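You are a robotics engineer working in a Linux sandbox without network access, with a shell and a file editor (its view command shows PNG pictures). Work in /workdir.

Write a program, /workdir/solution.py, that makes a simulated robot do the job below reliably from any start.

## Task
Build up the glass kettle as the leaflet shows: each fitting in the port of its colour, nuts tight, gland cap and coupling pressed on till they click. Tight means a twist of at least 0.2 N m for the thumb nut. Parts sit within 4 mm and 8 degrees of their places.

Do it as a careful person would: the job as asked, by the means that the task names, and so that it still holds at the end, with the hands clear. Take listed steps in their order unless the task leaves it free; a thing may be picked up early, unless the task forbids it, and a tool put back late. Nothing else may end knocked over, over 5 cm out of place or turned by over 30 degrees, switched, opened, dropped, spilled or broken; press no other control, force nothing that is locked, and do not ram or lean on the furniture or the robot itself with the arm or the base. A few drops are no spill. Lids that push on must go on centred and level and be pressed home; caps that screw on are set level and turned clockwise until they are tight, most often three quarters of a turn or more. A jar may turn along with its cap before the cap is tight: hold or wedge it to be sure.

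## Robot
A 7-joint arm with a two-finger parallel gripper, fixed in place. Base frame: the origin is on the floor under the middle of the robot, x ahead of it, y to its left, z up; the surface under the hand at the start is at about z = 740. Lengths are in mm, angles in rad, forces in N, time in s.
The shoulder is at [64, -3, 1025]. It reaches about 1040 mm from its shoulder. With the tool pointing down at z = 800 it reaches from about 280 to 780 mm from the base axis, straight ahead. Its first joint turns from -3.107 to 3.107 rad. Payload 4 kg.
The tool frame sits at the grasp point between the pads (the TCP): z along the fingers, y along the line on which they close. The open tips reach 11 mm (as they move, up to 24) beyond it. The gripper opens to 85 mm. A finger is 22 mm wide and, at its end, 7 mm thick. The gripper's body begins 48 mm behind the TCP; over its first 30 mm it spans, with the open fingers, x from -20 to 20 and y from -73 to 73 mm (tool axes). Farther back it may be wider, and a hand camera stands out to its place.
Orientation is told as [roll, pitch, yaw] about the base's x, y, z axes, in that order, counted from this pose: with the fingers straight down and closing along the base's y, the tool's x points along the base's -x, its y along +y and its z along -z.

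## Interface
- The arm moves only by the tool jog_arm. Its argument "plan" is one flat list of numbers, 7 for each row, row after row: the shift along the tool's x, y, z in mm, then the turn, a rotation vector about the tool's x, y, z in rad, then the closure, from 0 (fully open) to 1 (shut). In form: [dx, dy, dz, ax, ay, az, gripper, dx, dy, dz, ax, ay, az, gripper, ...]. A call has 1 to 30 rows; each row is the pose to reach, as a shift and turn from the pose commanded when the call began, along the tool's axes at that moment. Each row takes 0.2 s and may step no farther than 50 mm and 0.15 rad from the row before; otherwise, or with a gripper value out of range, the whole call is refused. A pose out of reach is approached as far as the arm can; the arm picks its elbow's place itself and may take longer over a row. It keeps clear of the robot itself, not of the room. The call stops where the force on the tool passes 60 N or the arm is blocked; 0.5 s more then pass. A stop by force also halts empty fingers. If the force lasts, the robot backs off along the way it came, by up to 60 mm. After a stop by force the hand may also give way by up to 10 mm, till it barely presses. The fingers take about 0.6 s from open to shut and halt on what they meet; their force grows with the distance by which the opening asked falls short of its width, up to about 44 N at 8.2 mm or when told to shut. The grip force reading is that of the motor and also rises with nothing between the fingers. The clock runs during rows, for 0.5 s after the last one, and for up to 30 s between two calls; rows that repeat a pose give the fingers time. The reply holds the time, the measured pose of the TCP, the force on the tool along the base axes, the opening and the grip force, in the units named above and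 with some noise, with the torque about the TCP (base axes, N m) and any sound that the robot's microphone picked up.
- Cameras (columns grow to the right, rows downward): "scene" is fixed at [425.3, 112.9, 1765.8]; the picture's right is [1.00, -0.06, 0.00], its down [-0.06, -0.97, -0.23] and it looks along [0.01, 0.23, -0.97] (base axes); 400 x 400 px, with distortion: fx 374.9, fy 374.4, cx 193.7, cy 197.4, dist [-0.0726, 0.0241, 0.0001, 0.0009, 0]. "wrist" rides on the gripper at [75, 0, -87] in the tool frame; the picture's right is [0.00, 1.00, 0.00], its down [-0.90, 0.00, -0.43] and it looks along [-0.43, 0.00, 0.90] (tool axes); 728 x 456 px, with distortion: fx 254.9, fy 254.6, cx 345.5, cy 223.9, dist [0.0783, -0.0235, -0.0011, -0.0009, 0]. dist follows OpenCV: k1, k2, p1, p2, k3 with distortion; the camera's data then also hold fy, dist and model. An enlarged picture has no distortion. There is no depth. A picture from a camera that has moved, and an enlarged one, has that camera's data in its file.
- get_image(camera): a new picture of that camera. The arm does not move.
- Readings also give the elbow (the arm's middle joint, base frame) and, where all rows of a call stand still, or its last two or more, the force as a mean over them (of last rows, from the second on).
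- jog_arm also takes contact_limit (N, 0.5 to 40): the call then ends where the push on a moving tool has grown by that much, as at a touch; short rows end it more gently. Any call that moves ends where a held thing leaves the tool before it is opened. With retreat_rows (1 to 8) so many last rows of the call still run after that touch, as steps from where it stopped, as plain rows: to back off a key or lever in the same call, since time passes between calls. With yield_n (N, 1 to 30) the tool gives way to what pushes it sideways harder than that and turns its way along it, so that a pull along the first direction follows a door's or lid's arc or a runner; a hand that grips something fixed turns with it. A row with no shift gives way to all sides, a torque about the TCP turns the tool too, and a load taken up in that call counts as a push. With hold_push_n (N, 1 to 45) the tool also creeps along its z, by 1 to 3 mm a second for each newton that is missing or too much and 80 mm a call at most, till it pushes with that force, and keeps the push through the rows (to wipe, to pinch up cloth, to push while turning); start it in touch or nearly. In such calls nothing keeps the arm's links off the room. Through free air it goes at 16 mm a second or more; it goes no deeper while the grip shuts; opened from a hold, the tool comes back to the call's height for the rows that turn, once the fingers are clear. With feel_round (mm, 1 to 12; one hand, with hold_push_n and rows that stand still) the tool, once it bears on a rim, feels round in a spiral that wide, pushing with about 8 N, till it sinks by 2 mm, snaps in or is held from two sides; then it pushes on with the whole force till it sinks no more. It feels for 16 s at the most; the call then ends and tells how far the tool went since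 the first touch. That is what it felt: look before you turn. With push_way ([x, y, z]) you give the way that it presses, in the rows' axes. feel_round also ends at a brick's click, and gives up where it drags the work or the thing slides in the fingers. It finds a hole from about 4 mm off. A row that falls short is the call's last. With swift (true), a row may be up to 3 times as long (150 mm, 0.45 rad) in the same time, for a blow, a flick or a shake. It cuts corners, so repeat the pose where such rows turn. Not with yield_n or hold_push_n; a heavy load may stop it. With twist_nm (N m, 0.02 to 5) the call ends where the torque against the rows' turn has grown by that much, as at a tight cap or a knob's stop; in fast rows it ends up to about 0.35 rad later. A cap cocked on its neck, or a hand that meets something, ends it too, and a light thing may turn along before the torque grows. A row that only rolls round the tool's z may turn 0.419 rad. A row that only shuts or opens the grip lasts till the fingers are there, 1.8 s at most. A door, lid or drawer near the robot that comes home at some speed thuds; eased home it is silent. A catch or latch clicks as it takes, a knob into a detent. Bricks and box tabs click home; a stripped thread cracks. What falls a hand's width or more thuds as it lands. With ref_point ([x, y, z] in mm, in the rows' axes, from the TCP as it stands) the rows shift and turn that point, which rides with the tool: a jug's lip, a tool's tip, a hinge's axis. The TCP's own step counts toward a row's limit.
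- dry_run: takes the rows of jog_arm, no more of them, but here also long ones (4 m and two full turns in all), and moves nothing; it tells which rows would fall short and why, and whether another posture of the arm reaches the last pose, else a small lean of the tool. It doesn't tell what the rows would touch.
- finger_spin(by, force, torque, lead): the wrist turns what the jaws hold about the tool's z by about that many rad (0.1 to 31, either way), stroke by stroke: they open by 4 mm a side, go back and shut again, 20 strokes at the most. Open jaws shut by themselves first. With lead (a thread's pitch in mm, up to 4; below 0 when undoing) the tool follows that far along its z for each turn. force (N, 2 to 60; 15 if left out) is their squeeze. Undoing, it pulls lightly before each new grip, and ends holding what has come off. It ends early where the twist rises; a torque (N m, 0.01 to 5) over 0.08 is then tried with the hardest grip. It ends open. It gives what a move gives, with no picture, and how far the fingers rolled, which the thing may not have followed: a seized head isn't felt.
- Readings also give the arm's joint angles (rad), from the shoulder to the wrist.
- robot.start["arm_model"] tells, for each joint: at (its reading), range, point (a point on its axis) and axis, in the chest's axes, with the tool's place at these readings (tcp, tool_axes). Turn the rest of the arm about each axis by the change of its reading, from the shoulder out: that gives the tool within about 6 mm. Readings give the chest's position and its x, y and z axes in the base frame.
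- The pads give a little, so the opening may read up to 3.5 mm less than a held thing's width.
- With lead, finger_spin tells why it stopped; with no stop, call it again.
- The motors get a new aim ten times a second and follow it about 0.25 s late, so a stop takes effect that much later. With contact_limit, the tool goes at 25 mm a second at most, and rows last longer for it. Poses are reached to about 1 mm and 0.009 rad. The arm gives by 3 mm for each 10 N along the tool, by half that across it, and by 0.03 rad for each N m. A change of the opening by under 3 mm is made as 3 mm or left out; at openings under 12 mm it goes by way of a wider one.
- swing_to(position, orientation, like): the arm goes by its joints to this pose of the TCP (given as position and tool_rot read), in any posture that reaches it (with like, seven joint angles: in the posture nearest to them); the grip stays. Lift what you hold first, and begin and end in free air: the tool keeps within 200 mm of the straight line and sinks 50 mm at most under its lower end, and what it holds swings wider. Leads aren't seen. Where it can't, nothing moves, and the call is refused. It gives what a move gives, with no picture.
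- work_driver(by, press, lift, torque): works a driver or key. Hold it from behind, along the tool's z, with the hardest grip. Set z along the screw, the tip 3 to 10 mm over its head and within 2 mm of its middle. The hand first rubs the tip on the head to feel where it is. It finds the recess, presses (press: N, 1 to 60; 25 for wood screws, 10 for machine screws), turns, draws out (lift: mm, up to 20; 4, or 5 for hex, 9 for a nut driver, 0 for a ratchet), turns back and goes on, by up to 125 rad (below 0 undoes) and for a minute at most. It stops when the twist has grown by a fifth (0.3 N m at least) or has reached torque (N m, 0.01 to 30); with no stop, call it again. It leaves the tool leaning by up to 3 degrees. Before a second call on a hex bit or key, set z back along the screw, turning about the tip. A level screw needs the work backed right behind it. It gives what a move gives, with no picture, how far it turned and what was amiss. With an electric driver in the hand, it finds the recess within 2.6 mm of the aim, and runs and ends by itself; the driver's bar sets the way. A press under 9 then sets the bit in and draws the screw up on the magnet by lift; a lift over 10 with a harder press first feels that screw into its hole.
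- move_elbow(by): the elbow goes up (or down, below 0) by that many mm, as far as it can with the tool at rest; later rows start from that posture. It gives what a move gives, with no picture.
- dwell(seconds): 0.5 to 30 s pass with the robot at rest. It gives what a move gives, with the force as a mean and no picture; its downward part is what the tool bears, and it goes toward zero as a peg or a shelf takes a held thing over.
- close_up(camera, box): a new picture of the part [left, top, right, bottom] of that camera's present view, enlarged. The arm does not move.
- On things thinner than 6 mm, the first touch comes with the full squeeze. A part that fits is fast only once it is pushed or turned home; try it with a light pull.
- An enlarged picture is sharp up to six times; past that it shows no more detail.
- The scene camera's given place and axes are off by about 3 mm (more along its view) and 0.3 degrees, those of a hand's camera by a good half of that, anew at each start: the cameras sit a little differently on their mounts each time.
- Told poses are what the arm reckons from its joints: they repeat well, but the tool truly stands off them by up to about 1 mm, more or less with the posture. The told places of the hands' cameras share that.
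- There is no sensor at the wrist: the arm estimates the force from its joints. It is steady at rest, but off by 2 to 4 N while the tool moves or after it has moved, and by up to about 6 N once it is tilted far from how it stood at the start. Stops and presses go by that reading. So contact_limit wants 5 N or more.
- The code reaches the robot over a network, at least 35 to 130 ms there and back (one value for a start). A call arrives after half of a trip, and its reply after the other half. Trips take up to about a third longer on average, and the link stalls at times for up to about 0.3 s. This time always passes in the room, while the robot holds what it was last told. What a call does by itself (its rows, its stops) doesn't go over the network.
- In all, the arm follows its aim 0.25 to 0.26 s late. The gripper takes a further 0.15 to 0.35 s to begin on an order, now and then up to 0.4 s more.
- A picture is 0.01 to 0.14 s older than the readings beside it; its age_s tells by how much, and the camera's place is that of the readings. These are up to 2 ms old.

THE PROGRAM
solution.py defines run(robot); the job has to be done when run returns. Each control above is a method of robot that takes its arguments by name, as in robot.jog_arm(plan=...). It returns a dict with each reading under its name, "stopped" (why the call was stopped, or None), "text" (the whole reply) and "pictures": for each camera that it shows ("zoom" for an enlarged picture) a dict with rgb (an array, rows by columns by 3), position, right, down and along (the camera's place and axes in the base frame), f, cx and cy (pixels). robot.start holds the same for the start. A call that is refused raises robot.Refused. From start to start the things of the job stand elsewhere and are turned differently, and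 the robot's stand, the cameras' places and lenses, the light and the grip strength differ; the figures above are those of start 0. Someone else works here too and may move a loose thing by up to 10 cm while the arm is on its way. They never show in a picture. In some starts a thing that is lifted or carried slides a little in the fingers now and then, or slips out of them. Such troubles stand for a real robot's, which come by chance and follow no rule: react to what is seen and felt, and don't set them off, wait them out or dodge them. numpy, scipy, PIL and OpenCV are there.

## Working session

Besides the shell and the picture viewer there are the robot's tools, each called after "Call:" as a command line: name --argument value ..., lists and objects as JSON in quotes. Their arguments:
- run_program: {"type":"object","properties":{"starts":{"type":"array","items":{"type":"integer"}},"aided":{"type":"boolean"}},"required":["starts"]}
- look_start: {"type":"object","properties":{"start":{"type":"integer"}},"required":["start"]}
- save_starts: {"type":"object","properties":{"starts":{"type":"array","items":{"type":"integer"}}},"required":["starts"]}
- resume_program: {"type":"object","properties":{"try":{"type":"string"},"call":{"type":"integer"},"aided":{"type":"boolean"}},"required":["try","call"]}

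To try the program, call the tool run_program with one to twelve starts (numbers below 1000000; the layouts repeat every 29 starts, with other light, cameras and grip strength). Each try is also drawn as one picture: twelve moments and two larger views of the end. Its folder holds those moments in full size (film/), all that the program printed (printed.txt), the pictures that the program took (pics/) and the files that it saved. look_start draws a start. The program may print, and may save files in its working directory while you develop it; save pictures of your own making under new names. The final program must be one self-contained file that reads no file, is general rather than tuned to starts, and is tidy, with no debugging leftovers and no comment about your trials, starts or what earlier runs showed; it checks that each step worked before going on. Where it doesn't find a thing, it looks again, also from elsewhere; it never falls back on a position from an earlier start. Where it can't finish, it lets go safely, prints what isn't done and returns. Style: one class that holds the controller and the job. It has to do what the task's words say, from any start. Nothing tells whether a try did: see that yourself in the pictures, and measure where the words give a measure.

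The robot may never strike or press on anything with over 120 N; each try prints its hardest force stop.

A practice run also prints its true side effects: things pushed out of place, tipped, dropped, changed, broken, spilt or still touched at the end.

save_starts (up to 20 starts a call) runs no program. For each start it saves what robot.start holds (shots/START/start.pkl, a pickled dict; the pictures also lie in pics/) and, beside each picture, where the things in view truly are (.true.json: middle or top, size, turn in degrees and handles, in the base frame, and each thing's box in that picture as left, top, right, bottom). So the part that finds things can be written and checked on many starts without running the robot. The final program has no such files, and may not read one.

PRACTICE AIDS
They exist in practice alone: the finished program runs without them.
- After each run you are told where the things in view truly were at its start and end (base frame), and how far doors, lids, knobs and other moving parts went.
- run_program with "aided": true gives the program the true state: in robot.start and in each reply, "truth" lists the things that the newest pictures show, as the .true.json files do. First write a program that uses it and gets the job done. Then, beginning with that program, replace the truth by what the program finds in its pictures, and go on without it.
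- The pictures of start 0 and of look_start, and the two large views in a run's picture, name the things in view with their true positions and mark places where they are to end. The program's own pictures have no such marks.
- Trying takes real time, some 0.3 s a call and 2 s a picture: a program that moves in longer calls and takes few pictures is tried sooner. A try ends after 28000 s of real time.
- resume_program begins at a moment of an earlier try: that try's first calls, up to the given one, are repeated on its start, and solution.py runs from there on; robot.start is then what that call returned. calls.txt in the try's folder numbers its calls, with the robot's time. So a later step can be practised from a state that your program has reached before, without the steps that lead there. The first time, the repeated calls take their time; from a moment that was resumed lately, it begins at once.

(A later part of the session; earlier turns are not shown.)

```bash
cd /workdir && cat dev/g_look.py
```

```text
    # ------------------------------------------------------------ finding and measuring

    def find_kettle(self):
        """Finds the kettle and learns from it how the hand's camera sits on its mount."""
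        pictures = self.robot.start["pictures"]
        views = [make_view(pictures["wrist"], self.gains, self.mount, OPEN)]
        for aside in (-0.9, 0.9, 0.0):
            scene = pictures["scene"]
            for centre in find_flange(views + [make_view(scene, balance_of([scene]))])[:2]:
                if self.calibrate(centre):
                    return
            self.travel((self.base + 400 * heading(aside) + (TABLE_Z + 380) * UP, tool_down(aside + np.pi)))
            pictures = self.robot.get_image(camera="scene")["pictures"]
            wrist = self.robot.get_image(camera="wrist")["pictures"]["wrist"]
            views.append(make_view(wrist, self.gains, self.mount, OPEN))
        raise RuntimeError("the kettle isn't to be found")

    def calibrate(self, centre):
        outward = azimuth(centre - self.base)
        over = self.easiest([(centre + 300 * UP, tool_down(outward + np.pi))])
        if not over:
            return False
        self.travel(over)
        views = [self.picture(centre + 100 * UP, 115)]
        pose = (centre, turn(UP * (outward - np.pi / 2)))
        pose = fit("kettle", pose, views, [10, 10, 0.5, 0.001, 0.001, 0.001], search=20, reach=3)[0]
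        pose, support = max((fit("kettle", rolled(pose, angle), views, [1, 1, 0.5, 0.001, 0.001, 0.1], reach=4)
                             for angle in np.radians(np.arange(-54, 60, 6))), key=lambda result: result[1])
        if support < 0.4:
            return False
        pose, views = (np.r_[pose[0][:2], TABLE_Z], pose[1]), []
        for roll in (0.0, -2.0, 2.0):
            over = (pose[0] + 270 * UP, tool_down(outward + np.pi + roll))
            self.travel(over)
            views.append(self.picture(pose[0] + 100 * UP, 105))
            self.rise(-90, settle=1)
            views.append(self.picture(pose[0] + 100 * UP, 95))
            self.rise(90)
        for reach in (5.0, 1.5):
            pose, support = fit("kettle", pose, views, [5, 5, 0.02, 0.003, 0.003, 0.03], reach=reach, mount=self.mount,
                                about=np.zeros(3))
        self.fitted["kettle"] = pose
        return support > 0.4

    def survey(self):
        """Looks over the whole bench for the loose parts and for what else stands there."""
        kettle, close, wide = self.fitted["kettle"], [], []
        for row, y in enumerate((-220, -50, 120)):
            for x in (-300, -100, 100, 300)[::(-1) ** row]:
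                target = placed(kettle, [0.85 * x, 0.8 * y, 0])
                eye = placed(kettle, [x, y, 440]) + 45 * (self.setbacks > 0) * heading(2.4 * self.setbacks)
                close += self.look_from(eye, target, 205, tiles=2)
                wide.append(self.picture(target, 2000))
        self.loose = {name: pose for name, pose in self.loose.items() if self.judge_in(name, pose, close)[0] > 0.65}
        self.identify(close, grid_round(placed(kettle, [0, -10, 0]), kettle[1], 420, 300, 2.5))
        grid = grid_round(kettle[0], kettle[1], 650, 450, 3.0)
        heights, bare = height_map(close + wide, grid, self.parts())
        ground = sum(level_maps(view, grid, 0) for view in wide)
        tape = ndimage.binary_opening(ground[..., YELLOW_MAP] > 1.5, np.ones((25, 1)))
        heights[ndimage.binary_dilation(tape, iterations=2) & (heights < 25)] = 0
        self.scenery = points_of(heights, grid)
        bare &= ground[..., MAT_MAP] > ground[..., BLUE_MAT_MAP]
        rows, columns = np.nonzero(ndimage.binary_erosion(bare, iterations=8)[::8, ::8])
        self.bare_spots = grid_points(grid, 8 * rows, 8 * columns, 0 * rows)

    def unseen(self):
        """The parts that are unaccounted for."""
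        return [name for name in JOB if name not in self.fitted and name not in self.loose]

    def identify(self, views, grid, top=140.0):
        """Notes the unaccounted parts that the views show: first the plain ones, then ever fainter ones."""
        coarse, kettle = [halved(view) for view in views], self.fitted["kettle"]
        wanted = [shape_of(name) for name in self.unseen()]
        marks = find_marks(coarse, grid, wanted + ["dial"] * ("thermometer" in wanted), np.arange(6.0, top, 6.0))
        found = {shape: [] for shape in MARKS if shape in wanted}
        for batch, bar in enumerate((0.85, 0.8, 0.75, 0.7, 0.65 - 0.03 * self.setbacks)):
            for shape in found:
                names = [name for name in self.unseen() if shape_of(name) == shape]
                round_shaft = "stirrer" in self.fitted and shape in ("ring", "plate", "gland", "cap")
                known = self.parts("stirrer" if round_shaft else None)
                for pose in sightings(shape, marks, batch, coarse, kettle, known)[:len(names) + 5] if names else ():
                    merit, pose = self.judge_in(shape, pose, views)
                    found[shape].append((merit - 0.12 * self.misses_at(shape, pose), pose))
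                for merit, pose in sorted(found[shape], key=lambda entry: -entry[0]):
                    core = placed(pose, np.outer((MARKS[shape][0], length_of(shape) / 2), UP))
                    if names and merit > bar and all(depth_in(*part, core).max() < -1 for part in known):
                        self.loose[names.pop(0)] = pose
                        known.append((shape, pose))
                        self.scenery = self.scenery[depth_in(shape, pose, self.scenery) < -12]

    def look_for(self, name):
        """Looks for a part round where it was last missed, and failing that all over the bench."""
        places = [point for missed, point in self.missed if missed == name]
        if places:
            centre, views = np.r_[places[-1][:2], TABLE_Z], []
            for angle in azimuth(centre - self.base) + np.pi / 4 * np.array([1, 3, 5, 7]) + 0.4 * len(places):
                views += self.look_from(centre + 110 * heading(angle) + 400 * UP, centre, 190, tiles=2)
            self.identify(views, grid_round(centre, np.eye(3), 190, 190, 2.5), 185.0)
        if name not in self.loose:
            self.survey()
        if name not in self.loose:
            raise LookupError(f"the {name} isn't to be found")

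    def measure(self, name, pose, views, slack=4.0, sink=None, tilt=0.0005, roll=0.002, within=None):
        """The pose of a part that stands about here, and the share of its edges that the views bear out.

        The part may be off by slack across its axis and by sink along it; within names what it is a piece of.
        """
        shape, others = shape_of(name), self.parts(name, within)
        if self.held:
            others.append((shape_of(self.held["name"]), compose(self.tool, self.held["pose"])))
        others = [other for other in others if np.linalg.norm(other[1][0] - pose[0]) < 250]
        spread = [slack, slack, sink or slack, tilt, tilt, roll]
        pose = fit(shape, pose, views, spread, search=1.5 * max(spread), reach=2.5, finest=1.0, others=others,
                   axes=pose[1])[0]
        return fit(shape, pose, views, spread, reach=1.0, finest=0.5, others=others, axes=pose[1])

    def judge(self, name, pose, views):
        """How well the views bear out a loose part near this pose (about 1 for a true one), and its measured pose."""
        shape, upright = shape_of(name), tilt_of(pose) < 0.1 and name != "ring"
        piece, rise = ("dial", DIAL_FOOT) if upright and shape == "thermometer" else (name, 0.0)
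        start = above(standing(pose), rise) if upright else pose
        pose = self.measure(piece, start, views, 5.0, tilt=0.0005 if upright else 0.05, roll=0.05, within=name)[0]
        covers = [part for part in self.parts(name) if shape in SQUAT and part[0] in SLIM]
        merits = sorted(resemblance(shape_of(piece), pose, view, covers) for view in views)
        merit = np.mean(merits[len(merits) > 2:]) / MARKS[shape_of(piece)][1]
        pose = above(pose, -rise)
        lowest, sight = lowest_point(shape, pose[0], pose[1][:, 2]), views[-1]["eye"] - middle_of(shape, pose)
        merit += 0.02 * min(lowest + 3, 0) - self.oddness(name, pose, lowest)
        return merit, (pose[0] - min(lowest + 1, 0) * sight / sight[2], pose[1])

    def oddness(self, name, pose, lowest):
        """How unlikely a pose is for a loose part: afloat, toppled, or far out among the things of other jobs."""
        shape, kettle, upright = shape_of(name), self.fitted["kettle"], tilt_of(pose) < 0.1
        if shape == "stirrer" and in_kettle(kettle, pose):
            return -0.2  # its colours tell little there
        afloat = min(lowest, cKDTree(self.surfaces(name)).query(placed(pose, surface_of(shape)))[0].min()) - 5
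        oddness = (0.012 if shape in SQUAT else 0.003) * np.clip(afloat, 0, 15 if upright or shape in SQUAT else 50)
        if shape not in SLIM + ("ring",):
            oddness += (0.1 if self.tried else 0.2) * (not upright)
            oddness += 0.002 * max(np.linalg.norm((pose[0] - kettle[0])[:2]) - 350, 0)
        return oddness

    def judge_in(self, name, pose, views):
        """Judges a loose part by those of many wide views that show it best."""
        shape = shape_of(name)
        chosen = views_of(middle_of(shape, pose), views, self.fitted["kettle"], 4)
        if len(chosen) < 2:
            return 0.0, pose
        return self.judge(name, pose, [cut_out(view, placed(pose, surface_of(shape)), 20) for view in chosen])

    def measure_loose(self, name, views):
        """Measures a loose part closely; raises LookupError if the views don't show it where it was."""
        shape, pose = shape_of(name), self.loose[name]
        upended = (placed(pose, length_of(shape) * UP), pose[1] * [1, -1, -1])
        doubtful = shape in SQUAT and any(shape_of(other) == shape for other, _ in self.missed)
        sideways = heading(azimuth(pose[1][:, 2]) + np.pi / 2)
        rolled_off = [(pose[0] + way * sideways, pose[1]) for way in (-22, -11, 11, 22) if tilt_of(pose) > 1]
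        for starts in filter(len, ((pose, upended)[:1 + doubtful], rolled_off)):
            merit, pose = max((self.judge(name, start, views) for start in starts), key=lambda result: result[0])
            merit = min(merit, self.judge(name, pose, views[-1:])[0] + 0.25)
            if merit >= max(0.7 - 0.1 * self.misses_at(shape, pose), 0.5):
                self.loose[name] = pose
                return
        self.miss(name)
        raise LookupError(f"the {name} isn't where it was")

    def miss(self, name):
        self.missed.append((name, middle_of(shape_of(name), self.loose.pop(name))))

    def misses_at(self, shape, pose):
        """How often a part of this shape has been sought in vain at about this pose."""
        return sum(shape_of(name) == shape and np.linalg.norm(point - middle_of(shape, pose)) < 15
                   for name, point in self.missed)

    def shift_kettle(self, name, pose):
        """Moves the records of all that is fitted along with one piece, which was found at this pose."""
        old = self.fitted[name]
        spin = turn(UP * turn_of(pose[1] @ old[1].T)[2] * (name in ("kettle", "plate")))
        motion = ((pose[0] - spin @ old[0]) * [1, 1, 0], spin)
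        self.fitted = {other: compose(motion, at) for other, at in self.fitted.items()}

    def follow_kettle(self):
        """Looks where the kettle has been pushed to."""
        name = "plate" if "plate" in self.fitted else "kettle"
        pose = self.fitted[name]
        for slack, angles in ((60.0, np.linspace(-0.5, 0.5, 9)), (8.0, (0.0,))):
            views = self.look_down_on(placed(pose, surface_of("ring") + 100 * UP * (name == "kettle")), 30 + slack)
            pose, support = max((self.measure(name, rolled(pose, angle), views, slack, 0.3, roll=0.1, within="kettle")
                                 for angle in angles), key=lambda result: result[1])
        if support > 0.3:
            self.shift_kettle(name, pose)

    def measure_shaft(self, views, slack, sink=0.05):
        """Notes how the stirrer leans, from the top of its shaft; returns the top's pose and its support."""
        stirrer = self.fitted["stirrer"]
        top, support = self.measure("shaft", (placed(stirrer, SHAFT_FOOT * UP), stirrer[1]), views, slack, sink,
                                    within="stirrer")
        if support > 0.35:
            self.fitted["stirrer"] = (stirrer[0], frame(top[0] - stirrer[0]))
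        return top, support

    def measure_held(self):
        """Notes how the part lies in the fingers, from a new picture."""
        shape, pose = shape_of(self.held["name"]), compose(self.tool, self.held["pose"])
        points = placed(pose, surface_of(shape))
        view = self.picture(np.vstack([points, pose[0] - 15 * UP]), 20, tiles=1 + (shape == "stirrer"))
        pose, pads = compose(self.tool, self.held["pose"]), placed(self.tool, UP * (finger_reach(self.width) - 8))
        about, closing = placed(inverse(pose), pads), self.tool[1][:, 1]

        def fit_from(start, spread, depth_axis):
            for search, reach, finest in ((2.5, 1.5, 0.8), (0.0, 0.8, 0.4)):
                start, support = fit(shape, start, [view], spread, search, reach, finest, about=about,
                                     axes=frame(depth_axis, closing))
            return start, support

        swing = 0.01 if shape in SLIM + ("ring", "plate") else 0.001
        sight = np.cross(closing, np.cross(middle_of(shape, pose) - view["eye"], closing))
        best, support = fit_from(pose, [0.3, 1.2, 0.03, swing, 0.001, 0.001], sight)
        doubtful = shape in ("stirrer", "pocket") or support < 0.35 or np.linalg.norm(placed(best, about) - pads) > 1.8
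        support += 0.02 if doubtful else 0.25
        down = unit(np.cross(closing, np.cross(-UP, closing)))
        spread = [0.3, 2.0 if shape in SLIM else 0.05, 2.0, 0.05, 0.001, 0.001]
        for drop, angle in itertools.product((0, 4, 8, 12, 17), np.linspace(-0.36, 0.36, 13)):
            axes = turn(angle * closing) @ pose[1]
            slid, slid_support = fit_from((pads + drop * down - axes @ about, axes), spread, down)
            slid_support -= 0.003 * np.linalg.norm(placed(slid, about) - pads)
            slid_support -= 0.35 * angle_between(slid[1][:, 2], pose[1][:, 2]) * (shape != "stirrer")
            if slid_support > support:
                best, support = slid, slid_support
        if shape == "plate":  # it can turn about its own axis
            best, support = max((fit_from(rolled(best, angle), [0.3, 0.5, 0.5, 0.01, 0.001, 0.03], best[1][:, 2])
                                 for angle in np.linspace(-0.2, 0.2, 11)), key=lambda result: result[1])
        if support < 0.2:
            raise LookupError(f"the {self.held['name']} lies askew in the fingers")
        self.held["pose"] = compose(inverse(self.tool), best)
```

```bash
cd /workdir && cat dev/h_job.py | head -290
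```

```text
    # ------------------------------------------------------------ planning a grip

    def seat_of(self, name):
        """The pose in which a part is fitted."""
        host, place = JOB[name][:2]
        return placed(self.fitted[host], place), self.fitted["kettle"][1]

    def hindrance(self, tool, width, points):
        """The drawback of coming down to a pose with the open hand, for want of room, and the opening to have.

        The points are those of other parts. The scenery is known less well, and counts as shrunk by the leeway
        except where the hand has touched it: there it counts as grown.
        """
        shut = hand_boxes(width)
        if height_of(tool, shut) < 1.5 or height_of(tool, shut[8:]) < 8:
            return np.inf, OPEN
        whole = [(cloud - tool[0]) @ tool[1] for cloud in (np.vstack([points, self.touched]), self.scenery)]
        near = [cloud[np.abs(cloud - [0, 0, -10]).max(1) < 125] for cloud in whole]

        def gap(boxes, clouds, height=0.0):
            boxes = boxes + height * tool[1][2]
            return min(gap_between(boxes, clouds[0]), gap_between(boxes, clouds[1]) + self.leeway)

        shut_gap = gap(shut[:8], near)
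        body = gap(shut[8:], whole) if shut_gap > 1 else 0.0
        if body <= 4 - self.leeway / 6:
            return np.inf, OPEN
        for opening, drawback in ((width + 22, 0.0), (width + 14, 0.1), (width + 8, 0.4)):
            boxes = hand_boxes(opening)
            open_gap = gap(boxes[:8], near)
            if open_gap > (0.5 if drawback > 0.1 else 2.5) and all(gap(boxes, whole, up) > 0.5 for up in (20, 45)):
                return drawback + 0.3 / min(open_gap, shut_gap) + 3 / body + 0.1 * self.leeway * (open_gap < 8), opening
        return np.inf, OPEN

    def plan(self, name, goals, way=0, drop=0, ignoring=None):
        """The best grip that takes a loose part to one of the goals from so far above it, or None.

        The hand may let go of the part up to drop above the goal.
        """
        shape, pose, points = shape_of(name), self.loose[name], self.surfaces(name, ignoring)
        angles = azimuth(pose[1][2]) + np.arange(72) * np.pi / 36
        rolls = [(roll, rolled(pose, roll)) for roll in angles]
        choices = []
        for grip in grips_of(shape):
            if compose(goals[0], grip["tool"])[1][2, 2] < 0.05 and not (way and grip["unfit"]):
                boxes, tools = hand_boxes(grip["width"]), [(roll, compose(at, grip["tool"])) for roll, at in rolls]
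                choices += [(grip, roll, tool) for roll, tool in tools
                            if tool[1][2, 2] < -0.3 and height_of(tool, boxes) > 1.5]
        if not choices:
            return None
        costs = self.awkwardness([tool for _, _, tool in choices], 60)
        costs += [grip["drawback"] + abs(tool[1][2, 1]) + 0.3 * (1 + tool[1][2, 2]) for grip, _, tool in choices]
        for position, axes in self.tried:
            costs += [np.linalg.norm(tool[0] - position) < 10 and np.abs(tool[1] - axes).max() < 0.3
                      for _, _, tool in choices]
        best, endings = {"cost": np.inf}, {}
        berth = 6 * UP * (name == "stirrer" and way > 0)  # the ring lies loose under the hand
        for k in np.argsort(costs):
            grip, roll, tool = choices[k]
            if costs[k] + 0.25 >= best["cost"]:
                break
            key = (id(grip), roll * (name == "plate"))
            if key in endings and costs[k] + endings[key][0] >= best["cost"]:
                continue
            hindrance, opening = self.hindrance(tool, grip["width"], points)
            if costs[k] + hindrance >= best["cost"]:
                continue
            if key not in endings:
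                endings[key] = self.ending(grip, [rolled(goal, key[1]) for goal in goals], way, drop, points + berth)
            cost = costs[k] + hindrance + endings[key][0]
            if cost < best["cost"]:
                best = {"cost": cost, "on": compose(rolled((np.zeros(3), np.eye(3)), roll), grip["tool"]),
                        "width": grip["width"], "opening": opening, **endings[key][1]}
        return best if "on" in best else None

    def awkwardness(self, tools, height):
        """How awkward each tool pose and the one so far above it are for the arm."""
        return self.postures(tools + [above(tool, height) for tool in tools])[1].reshape(2, -1).mean(0)

    def ending(self, grip, goals, way, drop, points):
        """The drawback and the details of the best way to bring a part in this grip to one of the goals."""
        tools = [compose(goal, grip["tool"]) for goal in goals]
        costs = self.awkwardness(tools, way + 70) + self.random.uniform(0, 0.2 * self.setbacks, len(tools))
        best = (np.inf, {})
        for short in np.arange(0, drop + 1, 4):
            for k in np.argsort(costs):
                if costs[k] + 0.04 * short + 0.1 >= best[0]:
                    break
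                hindrance, opening = self.hindrance(above(tools[k], short), grip["width"], points)
                if costs[k] + 0.04 * short + hindrance < best[0]:
                    best = (costs[k] + 0.04 * short + hindrance,
                            {"goal": goals[k], "end": tools[k], "short": short, "release": opening})
        return best

    def plan_fitting(self, name, ignoring=None):
        way, safe, rest = JOB[name][2:]
        seat = above(self.seat_of(name), rest * (name not in SNAPPING))
        seats = [rolled(seat, angle) for angle in np.arange(1 if name == "plate" else 24) * np.pi / 12]
        return self.plan(name, seats, way, min(safe - 3, 12) * (name in SLIM), ignoring)

    def plan_laying(self, name):
        """A plan that sets a loose part on a free spot within easy reach, as nearly upright as can be."""
        shape, points = shape_of(name), np.vstack([self.obstacles(name), self.loose[name][0]])
        spots = self.bare_spots[np.linalg.norm(self.bare_spots - self.fitted["kettle"][0], axis=1) < 400]
        room = cKDTree(points[:, :2]).query(spots[:, :2])[0]
        remote = np.maximum(np.abs(np.linalg.norm((spots - self.base)[:, :2], axis=1) - 520) - 90, 0)
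        spots = spots[np.argsort(0.4 * remote - np.minimum(room, 110))[:60:4]]
        any_way, crosswise, aslant = np.arange(12) * np.pi / 6, (-1.5, -1.1, 1.1, 1.5), (-2.0, -0.6, 0.6, 2.0)
        stances = [(1, any_way), (0, crosswise), (0, aslant), (-1, any_way)]
        for stance, swerves in stances[1:3] if shape in SLIM else stances if shape in SQUAT + PLUGS else stances[:1]:
            goals = [resting_pose(shape, spot, azimuth(self.base - spot) + swerve, stance)
                     for spot in spots for swerve in swerves]
            goals = [goal for goal in goals if gap_between(box_of(shape), placed(inverse(goal), points)) > 12
                     and (shape in SLIM or stance > 0 or self.can_tip(name, goal, np.radians(45 - 90 * stance)))]
            plan = goals and self.plan(name, goals, drop=4 * (shape in SQUAT))
            if plan:
                return plan

    def can_tip(self, name, pose, lean):
        """Whether a small part at this pose leaves room for a grip at this lean, which gives it a quarter turn."""
        grips = [grip for grip in grips_of(shape_of(name)) if np.isclose(grip["lean"], lean)]
        tools, points = [compose(pose, grip["tool"]) for grip in grips], self.surfaces(name)
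        return any(np.isfinite(cost) and self.hindrance(tool, grip["width"], points)[0] < 1.2
                   for grip, tool, cost in zip(grips, tools, self.awkwardness(tools, 60)))

    def lying_on(self, name):
        """The loose parts that lie on this one or stand within it."""
        own = placed(self.loose[name], surface_of(shape_of(name)))
        if name == "ring":
            own = np.vstack([own, (own + self.loose[name][0]) / 2, self.loose[name][0]])
        tree, others = cKDTree(own[:, :2]), []
        for other, pose in self.loose.items():
            points = placed(pose, surface_of(shape_of(other)))
            distance, nearest = tree.query(points[:, :2])
            close = distance < 3
            if other != name and close.sum() > 3 and np.mean(points[close, 2] - own[nearest[close], 2]) > 3:
                others.append(other)
        return others

    def hemmed_in_by(self, name):
        """The loose parts beside the kettle that no grip would reach any more once this one is fitted."""
        pose, self.loose[name] = self.loose[name], self.seat_of(name)
        others = [other for other, at in self.loose.items() if other != name
                  and np.linalg.norm((middle_of(shape_of(other), at) - self.fitted["kettle"][0])[:2]) < 160
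                  and not self.plan_laying(other)]
        self.loose[name] = pose
        return others

    # ------------------------------------------------------------ taking and laying down

    def take(self, name, plan):
        """Measures a loose part closely and picks it up; returns False if it turns out to need another grip."""
        shape, expected = shape_of(name), compose(self.loose[name], plan["on"])
        self.opening = plan["opening"]
        outline = placed(self.loose[name], surface_of(shape))
        height = next((up for up in (65, 85, 105) if self.room_at(above(expected, up), self.scenery) > 0), 125)
        self.measure_loose(name, self.views_round(above(expected, height), outline, 20, shape in SLIM))
        pose = self.loose[name]
        tool = compose(pose, plan["on"])
        tool = above(tool, max(1.6 - height_of(tool, hand_boxes(plan["width"])), 0))
        hindrance, opening = self.hindrance(tool, plan["width"], self.surfaces(name))
        if not np.isfinite(hindrance):
            if np.linalg.norm(tool[0] - expected[0]) > 2.5 or np.linalg.norm(turn_of(tool[1] @ expected[1].T)) > 0.06:
                return False
            opening = plan["opening"]
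        self.opening = opening
        self.tried.append(tool)
        self.clicked = False
        self.move(above(tool, height if self.leeway or height > 65 else 40))
        self.lower(above(tool, 8), tool)
        if self.tool[0][2] > tool[0][2] + 3:
            near = self.scenery[gaps_between(hand_boxes(opening), placed(inverse(self.tool), self.scenery)) < 7]
            self.touched = np.vstack([self.touched, *(near + 3 * heading(k * np.pi / 4) for k in range(8))])
            self.miss(name)
            raise LookupError(f"the fingers can't get round the {name}")
        self.set_opening(plan["width"] - 9)
        if not -4 < self.width - plan["width"] < 2.5:
            self.miss(name)
            raise LookupError(f"the fingers missed the {name}")
        origin, axes = compose(inverse(self.tool), self.loose.pop(name))
        origin[1] = inverse(plan["on"])[0][1]
        axes = frame(axes[:, 2] * ([0, 1, 0] if abs(axes[1, 2]) > 0.7 else [1, 0, 1]), axes[:, 0])
        self.held = {"name": name, "pose": (origin, axes), "width": self.width, "from": pose, "opening": opening}
        if shape == "stirrer" and in_kettle(self.fitted["kettle"], pose):  # its blades have to pass the ring
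            self.held["from"] = self.seat_of(name)
            self.follow([above(self.tool, 8), self.tool_for(above(self.seat_of(name), 35), self.tool)], step=10)
        self.rise(40, step=10)
        return True

    def lower(self, *tools):
        """Takes the hand down through these poses until it bears on something, giving way to pushes from the side."""
        aside = np.zeros(3)
        for position, axes in tools:
            while self.tool[0][2] > position[2] + 1:
                before, force = self.tool[0][2], self.force
                step = 5 if before > position[2] + 14 else 2.5
                if not self.move((position + aside, axes), step=step, contact_limit=7.0)["stopped"]:
                    break
                push, gained = (self.force - force) * [1, 1, 0], before - self.tool[0][2]
                if np.linalg.norm(push) > 5:
                    aside += GIVE * push
                    self.move((self.tool[0] + GIVE * push, self.tool[1]))
                if gained < 2:
                    return

    def push_down(self, force, **options):
        """Pushes straight down with a force, from where the hand is."""
        rows = np.zeros((1 if options else 5, 6))
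        return self.jog(rows, hold_push_n=force, push_way=(-self.tool[1][2]).tolist(), **options)

    def snap(self):
        """Pushes down harder and harder until something has clicked."""
        for force in (15.0, 25.0, 35.0, 45.0):
            if not self.clicked:
                self.push_down(force)
        if not self.clicked:
            self.jog([(*(-2.4 * self.tool[1][2]), 0, 0, 0)] * 3, contact_limit=20.0)

    def tool_for(self, goal, near, keyed=False):
        """The tool's pose that puts the held part at a goal; unless that is keyed, turned about like the one near."""
        axes = goal[1] if keyed else frame(goal[1][:, 2], (near[1] @ self.held["pose"][1])[:, 0])
        return compose((goal[0], axes), inverse(self.held["pose"]))

    def let_go(self, opening):
        """Opens the fingers and draws them back."""
        self.held = None
        self.set_opening(opening)
        self.move((placed(self.tool, -35 * UP), self.tool[1]), step=10)

    def lay_down(self, goal, near, opening):
        """Lays the held part down at a pose on the bench."""
        tool = self.tool_for(goal, near)
        tool = above(tool, max(3.0 - height_of(tool, hand_boxes(self.width)), 0))
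        self.travel(above(tool, 45 + 50 * in_kettle(self.fitted["kettle"], goal)))
        self.lower(above(tool, 8), above(tool, -2))
        self.loose[self.held["name"]] = (goal[0], self.tool[1] @ self.held["pose"][1])
        self.let_go(opening)

    def lay_aside(self, name):
        """Moves a loose part to a free spot, unless that was done often enough; returns whether there was a way to."""
        plan = self.moved.count(name) < 4 and self.plan_laying(name)
        if plan and self.take(name, plan):
            self.lay_down(plan["goal"], plan["end"], plan["release"])
            self.moved.append(name)
        return bool(plan)

    def make_way_for(self, name):
        """Helps a part that no grip takes to its seat: moves it or a neighbour, or trusts the scenery less."""
        middle = middle_of(shape_of(name), self.loose[name])
        neighbours = [other for other, pose in self.loose.items()
                      if other != name and np.linalg.norm(middle_of(shape_of(other), pose) - middle) < 130]
        if 3 * self.moved.count(name) <= self.leeway and self.lay_aside(name):
            return
        if any(self.plan_fitting(name, ignoring=other) and self.lay_aside(other) for other in neighbours):
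            return
        self.leeway += 3
        if self.leeway > 18:
            self.leeway, self.touched = 0.0, self.touched[:0]
            for doubted in [name] + neighbours:
                self.miss(doubted)
            raise LookupError(f"there is no way to take the {name}")

    # ------------------------------------------------------------ fitting

    def measure_seat(self, name, views):
        """The seat of a part as the views show it, or None."""
        shape, (host, place), seat = shape_of(name), JOB[name][:2], self.seat_of(name)
        if shape == "nut":
            stud, support = self.measure("stud", seat, views, 2.0, 0.05, within="kettle")
            seat, support = stud, support * (np.linalg.norm(stud[0] - seat[0]) < 2.5)
        elif shape == "coupling":
            seat, support = self.measure_shaft(views, 2.5)
        else:
            pose, support = self.measure(host, self.fitted[host], views, 3.0, 0.1, roll=0.01)
            seat = (placed(pose, place), pose[1] if shape == "plate" else seat[1])
            if support > 0.25 and host in ("kettle", "plate"):
                self.shift_kettle(host, pose)
        if shape == "gland" and support > 0.25:
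            self.measure_shaft(views, 4.0)
        return standing(seat) if support > 0.25 else None

    def line_up(self, name, plan):
        """Measures the held part and its seat and brings the one over the other; returns the seat."""
        (host, _, way), keyed = JOB[name][:3], name == "plate"
        border, steep = 100 if host == "kettle" and name not in NUTS else 60, plan["end"][1][2, 2] < -0.65
        seat, views = self.seat_of(name), []
        if steep and self.step_aside(above(self.tool_for(seat, plan["end"], keyed), way + 28)):
            views.append(self.picture(seat[0] + way * UP, border))
            self.measure_held()
            self.travel(above(self.tool_for(seat, plan["end"], keyed), way + 28))
```

```bash
cd /workdir && cat dev/h_job.py | tail -n +291
```

```text
            seat = self.measure_seat(name, views + [self.picture(seat[0] + way * UP, border)])
            if seat:
                return seat
        seat = self.measure_seat(name, self.look_down_on(self.seat_of(name)[0] + way * UP, border, True))
        if not seat:
            self.follow_kettle()
            seat = self.measure_seat(name, self.look_down_on(self.seat_of(name)[0] + way * UP, border, True))
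        if not seat:
            raise LookupError(f"the {host} isn't where it was")
        if not steep:
            self.measure_held()
        self.travel(above(self.tool_for(seat, plan["end"], keyed), way + 28))
        self.measure_held()
        return seat

    def insert(self, name, plan):
        """Lowers the held part into its seat, feeling for the way in if it catches; returns whether it is in."""
        way, safe, rest = JOB[name][2:]
        seat = self.line_up(name, plan)
        shaft_top = placed(self.fitted["stirrer"], 180 * UP) if name in ("plate", "gland") else seat[0]
        tool, end = self.tool_for(seat, plan["end"], name == "plate"), rest + plan["short"]
        entry = (tool[0] + (shaft_top - seat[0]) * [1, 1, 0], tool[1])
        path = [above(entry, way + 3), above(entry, way - 6), above(tool, max(way - 16, end)), above(tool, end + 6),
                above(tool, end if plan["short"] else end - 5)]
        self.move(above(entry, way + 12))
        self.clicked = False
        for hop in (0.0, 4.0, -8.0):
            if hop and name == "stirrer":  # feeling round would lever it out of the fingers
                aside = (self.tool[0] + hop * unit(np.cross(self.tool[1][:, 1], UP)), self.tool[1])
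                self.follow([above(self.tool, 4), above(aside, 4)])
            elif hop:
                self.push_down(16.0, feel_round=4.0)
            if hop:
                path = [(position + (self.tool[0] - position) * [1, 1, 0], axes) for position, axes in path]
            if self.tool[0][2] > tool[0][2] + end + 3:
                self.lower(*path)
            if self.tool[0][2] < tool[0][2] + safe:
                for force in (16.0, 28.0)[:1 + (name in PLUGS)]:
                    if self.tool[0][2] > tool[0][2] + end + 2 and name not in NUTS:
                        self.push_down(force)
                return True
        self.rise(way + 20 - self.tool[0][2] + tool[0][2], step=8)
        return False

    def press(self, name, force):
        """Presses a fitted part home with the finger tips."""
        top = placed(self.fitted[name], length_of(name) * UP)
        self.opening = 13.0 if name in ("gland", "cap", "funnel", "condenser") else 0.0
        points, yaw = self.obstacles(name, "stirrer"), azimuth(top - self.base) + np.pi
        place = top + finger_reach(self.opening) * UP
        tools = [(place, tool_down(yaw + angle)) for angle in np.linspace(-1.6, 1.6, 13)]
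        costs = self.awkwardness(tools, 50) + [3 / max(self.room_at(above(tool, -5), points), 0.1) for tool in tools]
        tool = tools[np.argmin(costs + 0.05 * np.abs(np.arange(13) - 6))]
        self.travel(above(tool, 40))
        self.lower(above(tool, 26), above(tool, 5), above(tool, -8))
        if name in SNAPPING:
            self.snap()
        else:
            self.push_down(force)
        self.rise(55, step=10)

    def check(self, name, highest=12.0):
        """Measures a part that should stand in its seat or up to so far over it; returns how far it does, or None."""
        shape, seat = shape_of(name), self.seat_of(name)
        outline = np.vstack([placed(pose, surface_of(shape)) for pose in (seat, above(seat, highest - 8))])
        views = self.look_down_on(outline[outline[:, 2] > self.fitted["kettle"][0][2] + 95], 20)
        if shape == "stirrer":
            self.fitted[name] = seat
            top, support = self.measure_shaft(views, 11.0, 0.5)
            return top[0][2] - seat[0][2] - SHAFT_FOOT if support > 0.35 else None
        tilt = 0.03 if shape in ("ring", "plate", "funnel", "condenser") else 0.0005
        pose, support = max((self.measure(name, above(seat, height), views, 2.0, 2.5, tilt, 0.02)
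                             for height in np.arange(0, highest + 1, 4)), key=lambda result: result[1])
        askew = tilt_of(pose) > (0.025 if shape in ("ring", "plate") else 0.06)
        if support < 0.35 or askew or np.linalg.norm((pose[0] - seat[0])[:2]) > 3.5:
            return None
        proud = pose[0][2] - seat[0][2]
        self.fitted[name] = pose if shape == "nut" or proud > 2.2 else above(pose, -proud)
        if shape == "plate":
            self.fitted["stirrer"] = self.seat_of("stirrer")
            self.measure_shaft(views, 5.0)
        return proud

    def settle(self, name, proud):
        """Presses a part that stands proud of its seat home; raises LookupError if it doesn't sit after that."""
        safe, rest = JOB[name][3:]
        for force in () if name in ("ring", "stirrer", "plate") + NUTS else (22.0, 42.0):
            if proud is not None and proud < safe + 3 and (proud > 2.2 or name in SNAPPING and not self.clicked):
                self.press(name, force)
                proud = self.check(name)
        if proud is None or not -3 < proud < 3 + rest * (name in NUTS):
            raise LookupError(f"the {name} doesn't sit in its place")

    def fell_into_seat(self, name):
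        """Whether a part that was lost over its seat has come to sit in it."""
        if not any(other == name and np.linalg.norm((point - self.seat_of(name)[0])[:2]) < 70
                   for other, point in self.missed[-1:]):
            return False
        proud = self.check(name, min(JOB[name][2], 32))
        if proud is None:
            self.fitted.pop(name, None)
            return False
        self.settle(name, proud)
        return True

    def fit_part(self, name):
        """Makes one attempt to get a part into its seat, or clears the way for one; returns whether the part sits."""
        if name not in self.loose:
            if self.fell_into_seat(name):
                return True
            self.look_for(name)
        if any(self.lay_aside(other) for other in self.lying_on(name)):
            return False
        if name == "plate":  # it will hide the ring
            if in_kettle(self.fitted["kettle"], self.loose[name]) and self.lay_aside(name):
                return False
            self.refit("ring")
        plan = self.plan_fitting(name)
        if not plan:
            self.make_way_for(name)
            return False
        if any(self.lay_aside(other) for other in self.hemmed_in_by(name)) or not self.take(name, plan):
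            return False
        if not (self.insert(name, plan) or self.insert(name, plan)):
            raise LookupError(f"the {name} doesn't go in")
        if name in SNAPPING:
            self.snap()
        self.fitted[name] = compose(self.tool, self.held["pose"])
        self.let_go(plan["release"])
        proud = self.check(name)
        if proud is None:
            self.follow_kettle()
            proud = self.check(name)
        self.settle(name, proud)
        return True

    def screw(self, name, most, twist):
        """Turns a nut clockwise by at most an angle; returns whether it resisted a fresh stroke with a twist (N m)."""
        foot, lowest = self.fitted[name][0], self.seat_of(name)[0][2]
        self.opening = 36.0
        tool = (foot + 29.5 * UP, tool_down(azimuth(foot - self.base) + np.pi))
        self.travel(above(tool, 30))
        self.lower(tool)
        tight = False
        while most > 0.3 and not tight:
            self.roll(self.joints[6] - 2.0)
            self.move((foot + 29.5 * UP, frame(-UP, self.tool[1][:, 0])))
            self.set_opening(15)
            if abs(self.width - 25.5) > 3:
                raise LookupError(f"the {name} isn't on its stud")
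            angle, before = min(max(most, 2.0), 4.0), self.tool[1]
            lead = min(THREAD_PITCH / (2 * np.pi), max(foot[2] - lowest, 0) / angle)
            if self.roll(angle, lead * angle, twist_nm=twist)["stopped"]:
                angle = wrap(turn_of(before.T @ self.tool[1])[2] - 2) + 2
                tight = angle < 1.5
            foot, most = foot - lead * angle * UP, most - angle
            self.set_opening(36)
        self.fitted[name] = (foot, self.fitted[name][1])
        self.rise(35, step=15)
        return tight

    def screw_nuts(self):
        """Runs all nuts down onto the plate, then tightens them in turn, twice round."""
        for name in NUTS:
            left = self.fitted[name][0][2] - self.seat_of(name)[0][2]
            self.screw(name, (left - 0.6) / THREAD_PITCH * 2 * np.pi, 0.5)
        for most in (16.0, 4.0):
            for name in NUTS:
                if not (self.screw(name, most, 0.3) or self.screw(name, 12.0, 0.22)):
                    raise LookupError(f"the {name} doesn't come tight")
        for name in NUTS:
            proud = self.check(name)
            if proud is None or proud > 2.5:
                raise LookupError(f"the {name} isn't down on the plate")

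    # ------------------------------------------------------------ the job

    def recover(self):
        """After a setback: puts back what the hand holds, and draws it clear."""
        if self.held:
            place = self.held["from"]
            self.lay_down(place, compose(place, inverse(self.held["pose"])), self.held["opening"])
        else:
            self.set_opening(max(self.width + 8, 40))
            self.rise(40, contact_limit=15.0)
        if self.strayed:
            self.strayed = False
            self.follow_kettle()

    def complete(self, name):
        """Fits a part, trying again after setbacks."""
        self.setbacks, self.leeway, self.moved, self.tried, self.touched = 0, 0.0, [], [], self.touched[:0]
        troubled = False
        for _ in range(40):
            if self.setbacks > 7:
                break
            try:
                if troubled:
                    self.recover()
                troubled = False
                if self.fit_part(name):
                    return
            except LookupError as setback:
                print(f"Trying again: {setback}.")
                self.setbacks, troubled = self.setbacks + 1, True
                if name in self.fitted:
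                    self.loose[name] = self.fitted.pop(name)
        raise RuntimeError(f"the {name} can't be fitted")

    def refit(self, name):
        """Fits a part again if it has left its seat."""
        if self.check(name) is None:
            self.loose[name] = self.fitted.pop(name)
            self.complete(name)

    def tighten_nuts(self):
        """Screws the nuts tight, trying again after setbacks."""
        for _ in range(3):
            try:
                return self.screw_nuts()
            except LookupError as setback:
                print(f"Trying again: {setback}.")
                self.strayed = True
                self.recover()
                for name in NUTS:
                    self.refit(name)
        raise RuntimeError("the nuts can't be tightened")

    def build(self):
        try:
            self.find_kettle()
            self.survey()
            if any(name in SLIM for name in self.unseen()):
                self.setbacks += 1
                self.survey()
            for name in JOB:
                self.complete(name)
                if name == NUTS[-1]:
                    self.tighten_nuts()
            print("The kettle is built up.")
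        except (RuntimeError, LookupError, self.robot.Refused) as trouble:
            print(f"Stopped: {trouble}. Not fitted: {', '.join(name for name in JOB if name not in self.fitted)}.")
            with contextlib.suppress(LookupError, self.robot.Refused):
                self.recover()
        self.rise(60, contact_limit=15.0)
```

```bash
cd /workdir && cat dev/b_models.py; cat V; cat dev/t29.py
```

```text
# ---------------------------------------------------------------- the parts and the hand

RED, YELLOW, BLUE, GREEN, BLACK, HOLE, WHITE, STEEL, MIRROR, GLASS, COIL, BLADES, AIR = range(13)

DIAL_FOOT, SHAFT_FOOT = 79.5, 165.0
STUDS = 72.0 * heading(np.radians([90.0, 210.0, 330.0]))
PORTS = dict(zip((RED, YELLOW, BLUE), 37.0 * heading(np.radians([270.0, 30.0, 150.0]))))


def solid(*outline, at=(0.0, 0.0)):
    """Faces (x, y, r0, h0, r1, h1, material) of a solid of revolution.

    The outline lists radius and height, and the material wherever it changes.
    """
    faces, material = [], None
    for a, b in zip(outline, outline[1:]):
        material = a[2] if len(a) > 2 else material
        faces.append((at[0], at[1], a[0], a[1], b[0], b[1] + 0.01 * (a[1] == b[1]), material))
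    return faces


SHAPES = {name: np.array(faces, float) for name, faces in {
    "kettle": solid((83, 89.3, BLACK), (83, 95.3), (55.5, 95.3))
    + solid((61.5, 96, GLASS), (61.5, 104), (49.7, 104), (49.7, 92))
    + solid((11, 29, WHITE), (11, 41), (8.3, 41), (5.4, 38), (5.4, 29))
    + sum((solid((4, 95.3, STEEL), (4, 139), (3, 140, WHITE), (0, 140), at=p) for p in STUDS), []),
    "stud": solid((4, 0, STEEL), (4, 17), (3, 18, WHITE), (0, 18)),
    "shaft": solid((5, 0, STEEL), (5, 9), (2.5, 15, WHITE), (0, 15)),
    "dial": solid((17, 0, MIRROR), (17, 9.5), (16, 10.5, WHITE), (1.8, 10.5, HOLE), (0, 10.5)),
    "ring": solid((44, 0, RED), (60, 0), (60, 12), (44, 12), (44, 0)),
    "stirrer": solid((0, 0, STEEL), (3.5, 0), (5, 1.5), (5, 18, WHITE), (9, 18, BLADES), (9, 19), (25, 19),
                     (25, 35), (9, 35), (9, 36, WHITE), (5, 36, STEEL), (5, 174), (2.5, 180), (0, 180)),
    "plate": solid((0, 0, BLACK), (61, 0), (61, 10), (13.4, 10, MIRROR), (13.4, 44, WHITE), (10.7, 44, STEEL),
                   (9.4, 42.8, HOLE), (9.4, 0))
    + sum((solid((4.8, 0, BLACK), (11, 0), (11, 10), (4.8, 10, HOLE), (4.8, 0), (0, 0), at=p)
           for p in STUDS), [])
    + sum((solid((13.4, 10, colour), (13.4, 26), (10.7, 26), (9.4, 24.8), (9.4, 10.1, HOLE), (0, 10.1), at=p)
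           for colour, p in PORTS.items()), []),
    "nut": solid((4.1, 0, WHITE), (8, 0, MIRROR), (8, 5, WHITE), (12.4, 5, MIRROR), (12.4, 17, WHITE),
                 (4.1, 17, HOLE), (4.1, 0)),
    "gland": solid((5.4, 0, WHITE), (7.5, 0), (9, 2), (9, 21), (13, 21), (13, 37), (8.6, 37), (8.6, 45),
                   (7.7, 46), (5.4, 46, HOLE), (5.4, 0)),
    "cap": solid((9, 0, BLACK), (13, 0), (13, 13), (12, 14), (5.3, 14, HOLE), (5.3, 10), (9, 10), (9, 0)),
    "coupling": solid((5.2, 15, HOLE), (5.2, 0, GREEN), (10, 0), (11, 1), (11, 21), (10, 22), (0, 22)),
    "pocket": solid((0, 0, STEEL), (2.5, 0), (4.5, 2.7), (4.5, 46), (7, 46), (9, 49), (9, 68, RED), (12, 68),
                    (12, 84), (5.7, 84), (2.9, 81, HOLE), (2.9, 70), (0, 70)),
    "thermometer": solid((0, 0, STEEL), (0.7, 0), (2.5, 4), (2.5, 72), (8, 72), (8, 78), (15.5, 78), (17, 79.5),
                         (17, 89), (16, 90, WHITE), (1.8, 90, BLACK), (0, 90)),
    "funnel": solid((0, 0, GLASS), (2.5, 0), (4, 12), (7, 12), (9, 15), (9, 34, YELLOW), (12, 34), (12, 43),
                    (6, 43, GLASS), (6, 60), (17, 72), (17, 103), (12, 111), (12, 129, WHITE), (8.3, 129, GLASS),
                    (8.3, 111))
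    + sum((solid((17.3, h - 0.4, YELLOW), (17.3, h + 0.8)) for h in (78, 86, 94, 102)), []),
    "stopper": solid((0, 0, YELLOW), (5.5, 0), (7, 2), (7, 14), (11, 14), (11, 28), (9.5, 30), (0, 30)),
    "condenser": solid((6, 0, GLASS), (7, 0), (9, 3), (9, 22, BLUE), (12, 22), (12, 31), (8, 31, GLASS),
                       (16, 38, COIL), (16, 102, GLASS), (12, 107), (12, 126, WHITE), (8.3, 126, GLASS),
                       (8.3, 107)),
    "nozzle": solid((2, 0, BLUE), (5.5, 0), (7, 2), (7, 14), (11, 14), (11, 27), (9.2, 29), (4.7, 29),
                    (4.7, 45.5), (3, 49), (2, 49, HOLE), (2, 0)),
}.items()}


def shape_of(name):
    return name.split()[0]


def length_of(shape):
    return round(SHAPES[shape][:, [3, 5]].max(), 1)


def finger_reach(width):
    """How far the finger tips stand beyond the TCP at an opening."""
    return np.sqrt(57.5 ** 2 - (width / 2 - 5.7) ** 2) - 33.0


def hand_boxes(width):
    """The fingers, palm, camera and wrist as boxes (low corner, high corner) in the tool frame."""
    w, tip, boxes = width / 2, finger_reach(width), []
    for half, thick, near, far in ((11, 8, 0, 38), (8, 14.5, 5, 38), (14, 25, 38, 47), (19.5, 32, 47, 75)):
        boxes += [((-half, w, tip - far), (half, w + thick, tip - near)),
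                  ((-half, -w - thick, tip - far), (half, -w, tip - near))]
    knuckles = 61 + 0.145 * width
    return np.array(boxes + [((-15.5, -knuckles, -84), (15.5, knuckles, -48)), ((-20, -46, -104), (20, 46, -48)),
                             ((-37, -37, -260), (37, 37, -103)), ((-53.5, -17, -120), (-30, 17, -81)),
                             ((38, -14, -125), (98, 14, -81)), ((35, -48, -168), (79, 48, -138)),
                             ((-58, -58, -365), (58, 58, -250))], float)


def sight_boxes(width):
    """What of the hand stands in its own camera's view."""
    return np.vstack([hand_boxes(width)[:8], [((-20, -73, -104), (20, 73, -54.5))]])


def body_of(shape):
    """The faces of a shape, for the kettle with a wall round its stand."""
    return np.vstack([SHAPES[shape]] + [(0, 0, 83, 0, 83, 89, GLASS)] * (shape == "kettle"))


@lru_cache(maxsize=None)
def surface_of(shape):
    """Points a few mm apart all over a shape."""
    points = []
    for x, y, r0, h0, r1, h1, _ in body_of(shape):
        for share in np.linspace(0, 1, int(np.hypot(r1 - r0, h1 - h0) / 6) + 2):
            r, h = r0 + share * (r1 - r0), h0 + share * (h1 - h0)
            count = 4 * int(np.clip(r, 2, 5 + r / 5))
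            points.append([x, y, h] + r * heading(np.arange(count) * 2 * np.pi / count))
    return np.unique(np.vstack(points).round(1), axis=0)


def box_of(shape):
    return np.array([(surface_of(shape).min(0), surface_of(shape).max(0))])


def gaps_between(boxes, points):
    """How far each point lies from the nearest of some boxes; below zero within one."""
    return np.maximum(boxes[:, 0] - points[:, None], points[:, None] - boxes[:, 1]).max(-1).min(-1)


def gap_between(boxes, points, cap=40.0):
    near = ((points > boxes[:, 0].min(0) - cap) & (points < boxes[:, 1].max(0) + cap)).all(1)
    return gaps_between(boxes, points[near]).min(initial=cap)


def height_of(pose, boxes):
    """How far boxes at a pose keep above the table."""
    return pose[0][2] + (boxes * pose[1][2]).min(1).sum(-1).min() - TABLE_Z


def clearance(pose, boxes, points, floor):
    return min(gap_between(boxes, (points - pose[0]) @ pose[1]), height_of(pose, boxes) - floor)


#!/bin/bash
# V RUN awk-start-pattern [max] : compact log from the first match on
awk "/$2/{f=1} f" runs/$1/log.txt | grep -v " pic " | sed -E 's/ r[0-9]+ / /;s/\{.contact_limit.: 7.0\}/CL/;s/jog_a/j/;s/tz [-0-9.]* //;s/q3 [-0-9.]*//;s/\] \[[^]]*\] f/] f/;s/stopped in row//;s/, /,/g;s/ +/ /g;s/^(IDENT cpu [0-9]+).*(.{70})$/\1 ..\2/' | grep -E "${G:-.}" | cut -c1-${W:-140} | head -${3:-60}
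# offline look_for: t29.py RUN name n1 n2 ... (uses the last state saved before n1)
exec(open('/workdir/dev/dbg.py').read())
src=''.join(open(f).read() for f in sorted(glob.glob('/workdir/dev/[a-h]_*.py'))); exec(src)
run,name=sys.argv[1],sys.argv[2].replace('_',' '); ns=[int(a) for a in sys.argv[3:]]; shape=shape_of(name)
st=[f for f in sorted(glob.glob(f'runs/{run}/state_*.pkl')) if int(f.split('state_')[1].split('_')[0])<ns[0]][-1]
k=KettleBuilder.__new__(KettleBuilder); k.__dict__.update(dict(touched=np.zeros((0,3))),**load(st)[1])
k.loose.pop(name,None); k.setbacks=1; k.tried=[(np.zeros(3),np.eye(3))]
views=[lv(f'runs/{run}/v{n:03d}.pkl') for n in ns]
c=np.mean([v['eye'] for v in views],0)*[1,1,0]+TABLE_Z*UP; t=time.time(); J=k.judge_in
def j(*a):
    r=J(*a)
    if shape_of(a[0])==shape: print('  judged',round(r[0],2),middle_of(shape,r[1]).round(),round(np.degrees(tilt_of(r[1]))))
    return r
k.judge_in=j
k.identify(views,grid_round(c,np.eye(3),190,190,2.5),185.0); p=k.loose.get(name)
print(run,'kettle',k.fitted['kettle'][0].round(),p and (middle_of(shape,p).round(),np.degrees(tilt_of(p))),time.time()-t)
if p:
    for k.leeway in (0.,3.,6.):
        pl=k.plan_fitting(name); print(pl and {a:pl[a] for a in ('cost','opening','release')})
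        if pl: break
    zm([crop(v,shape,p) for v in views],cols=4,out='pics/m.png')
```

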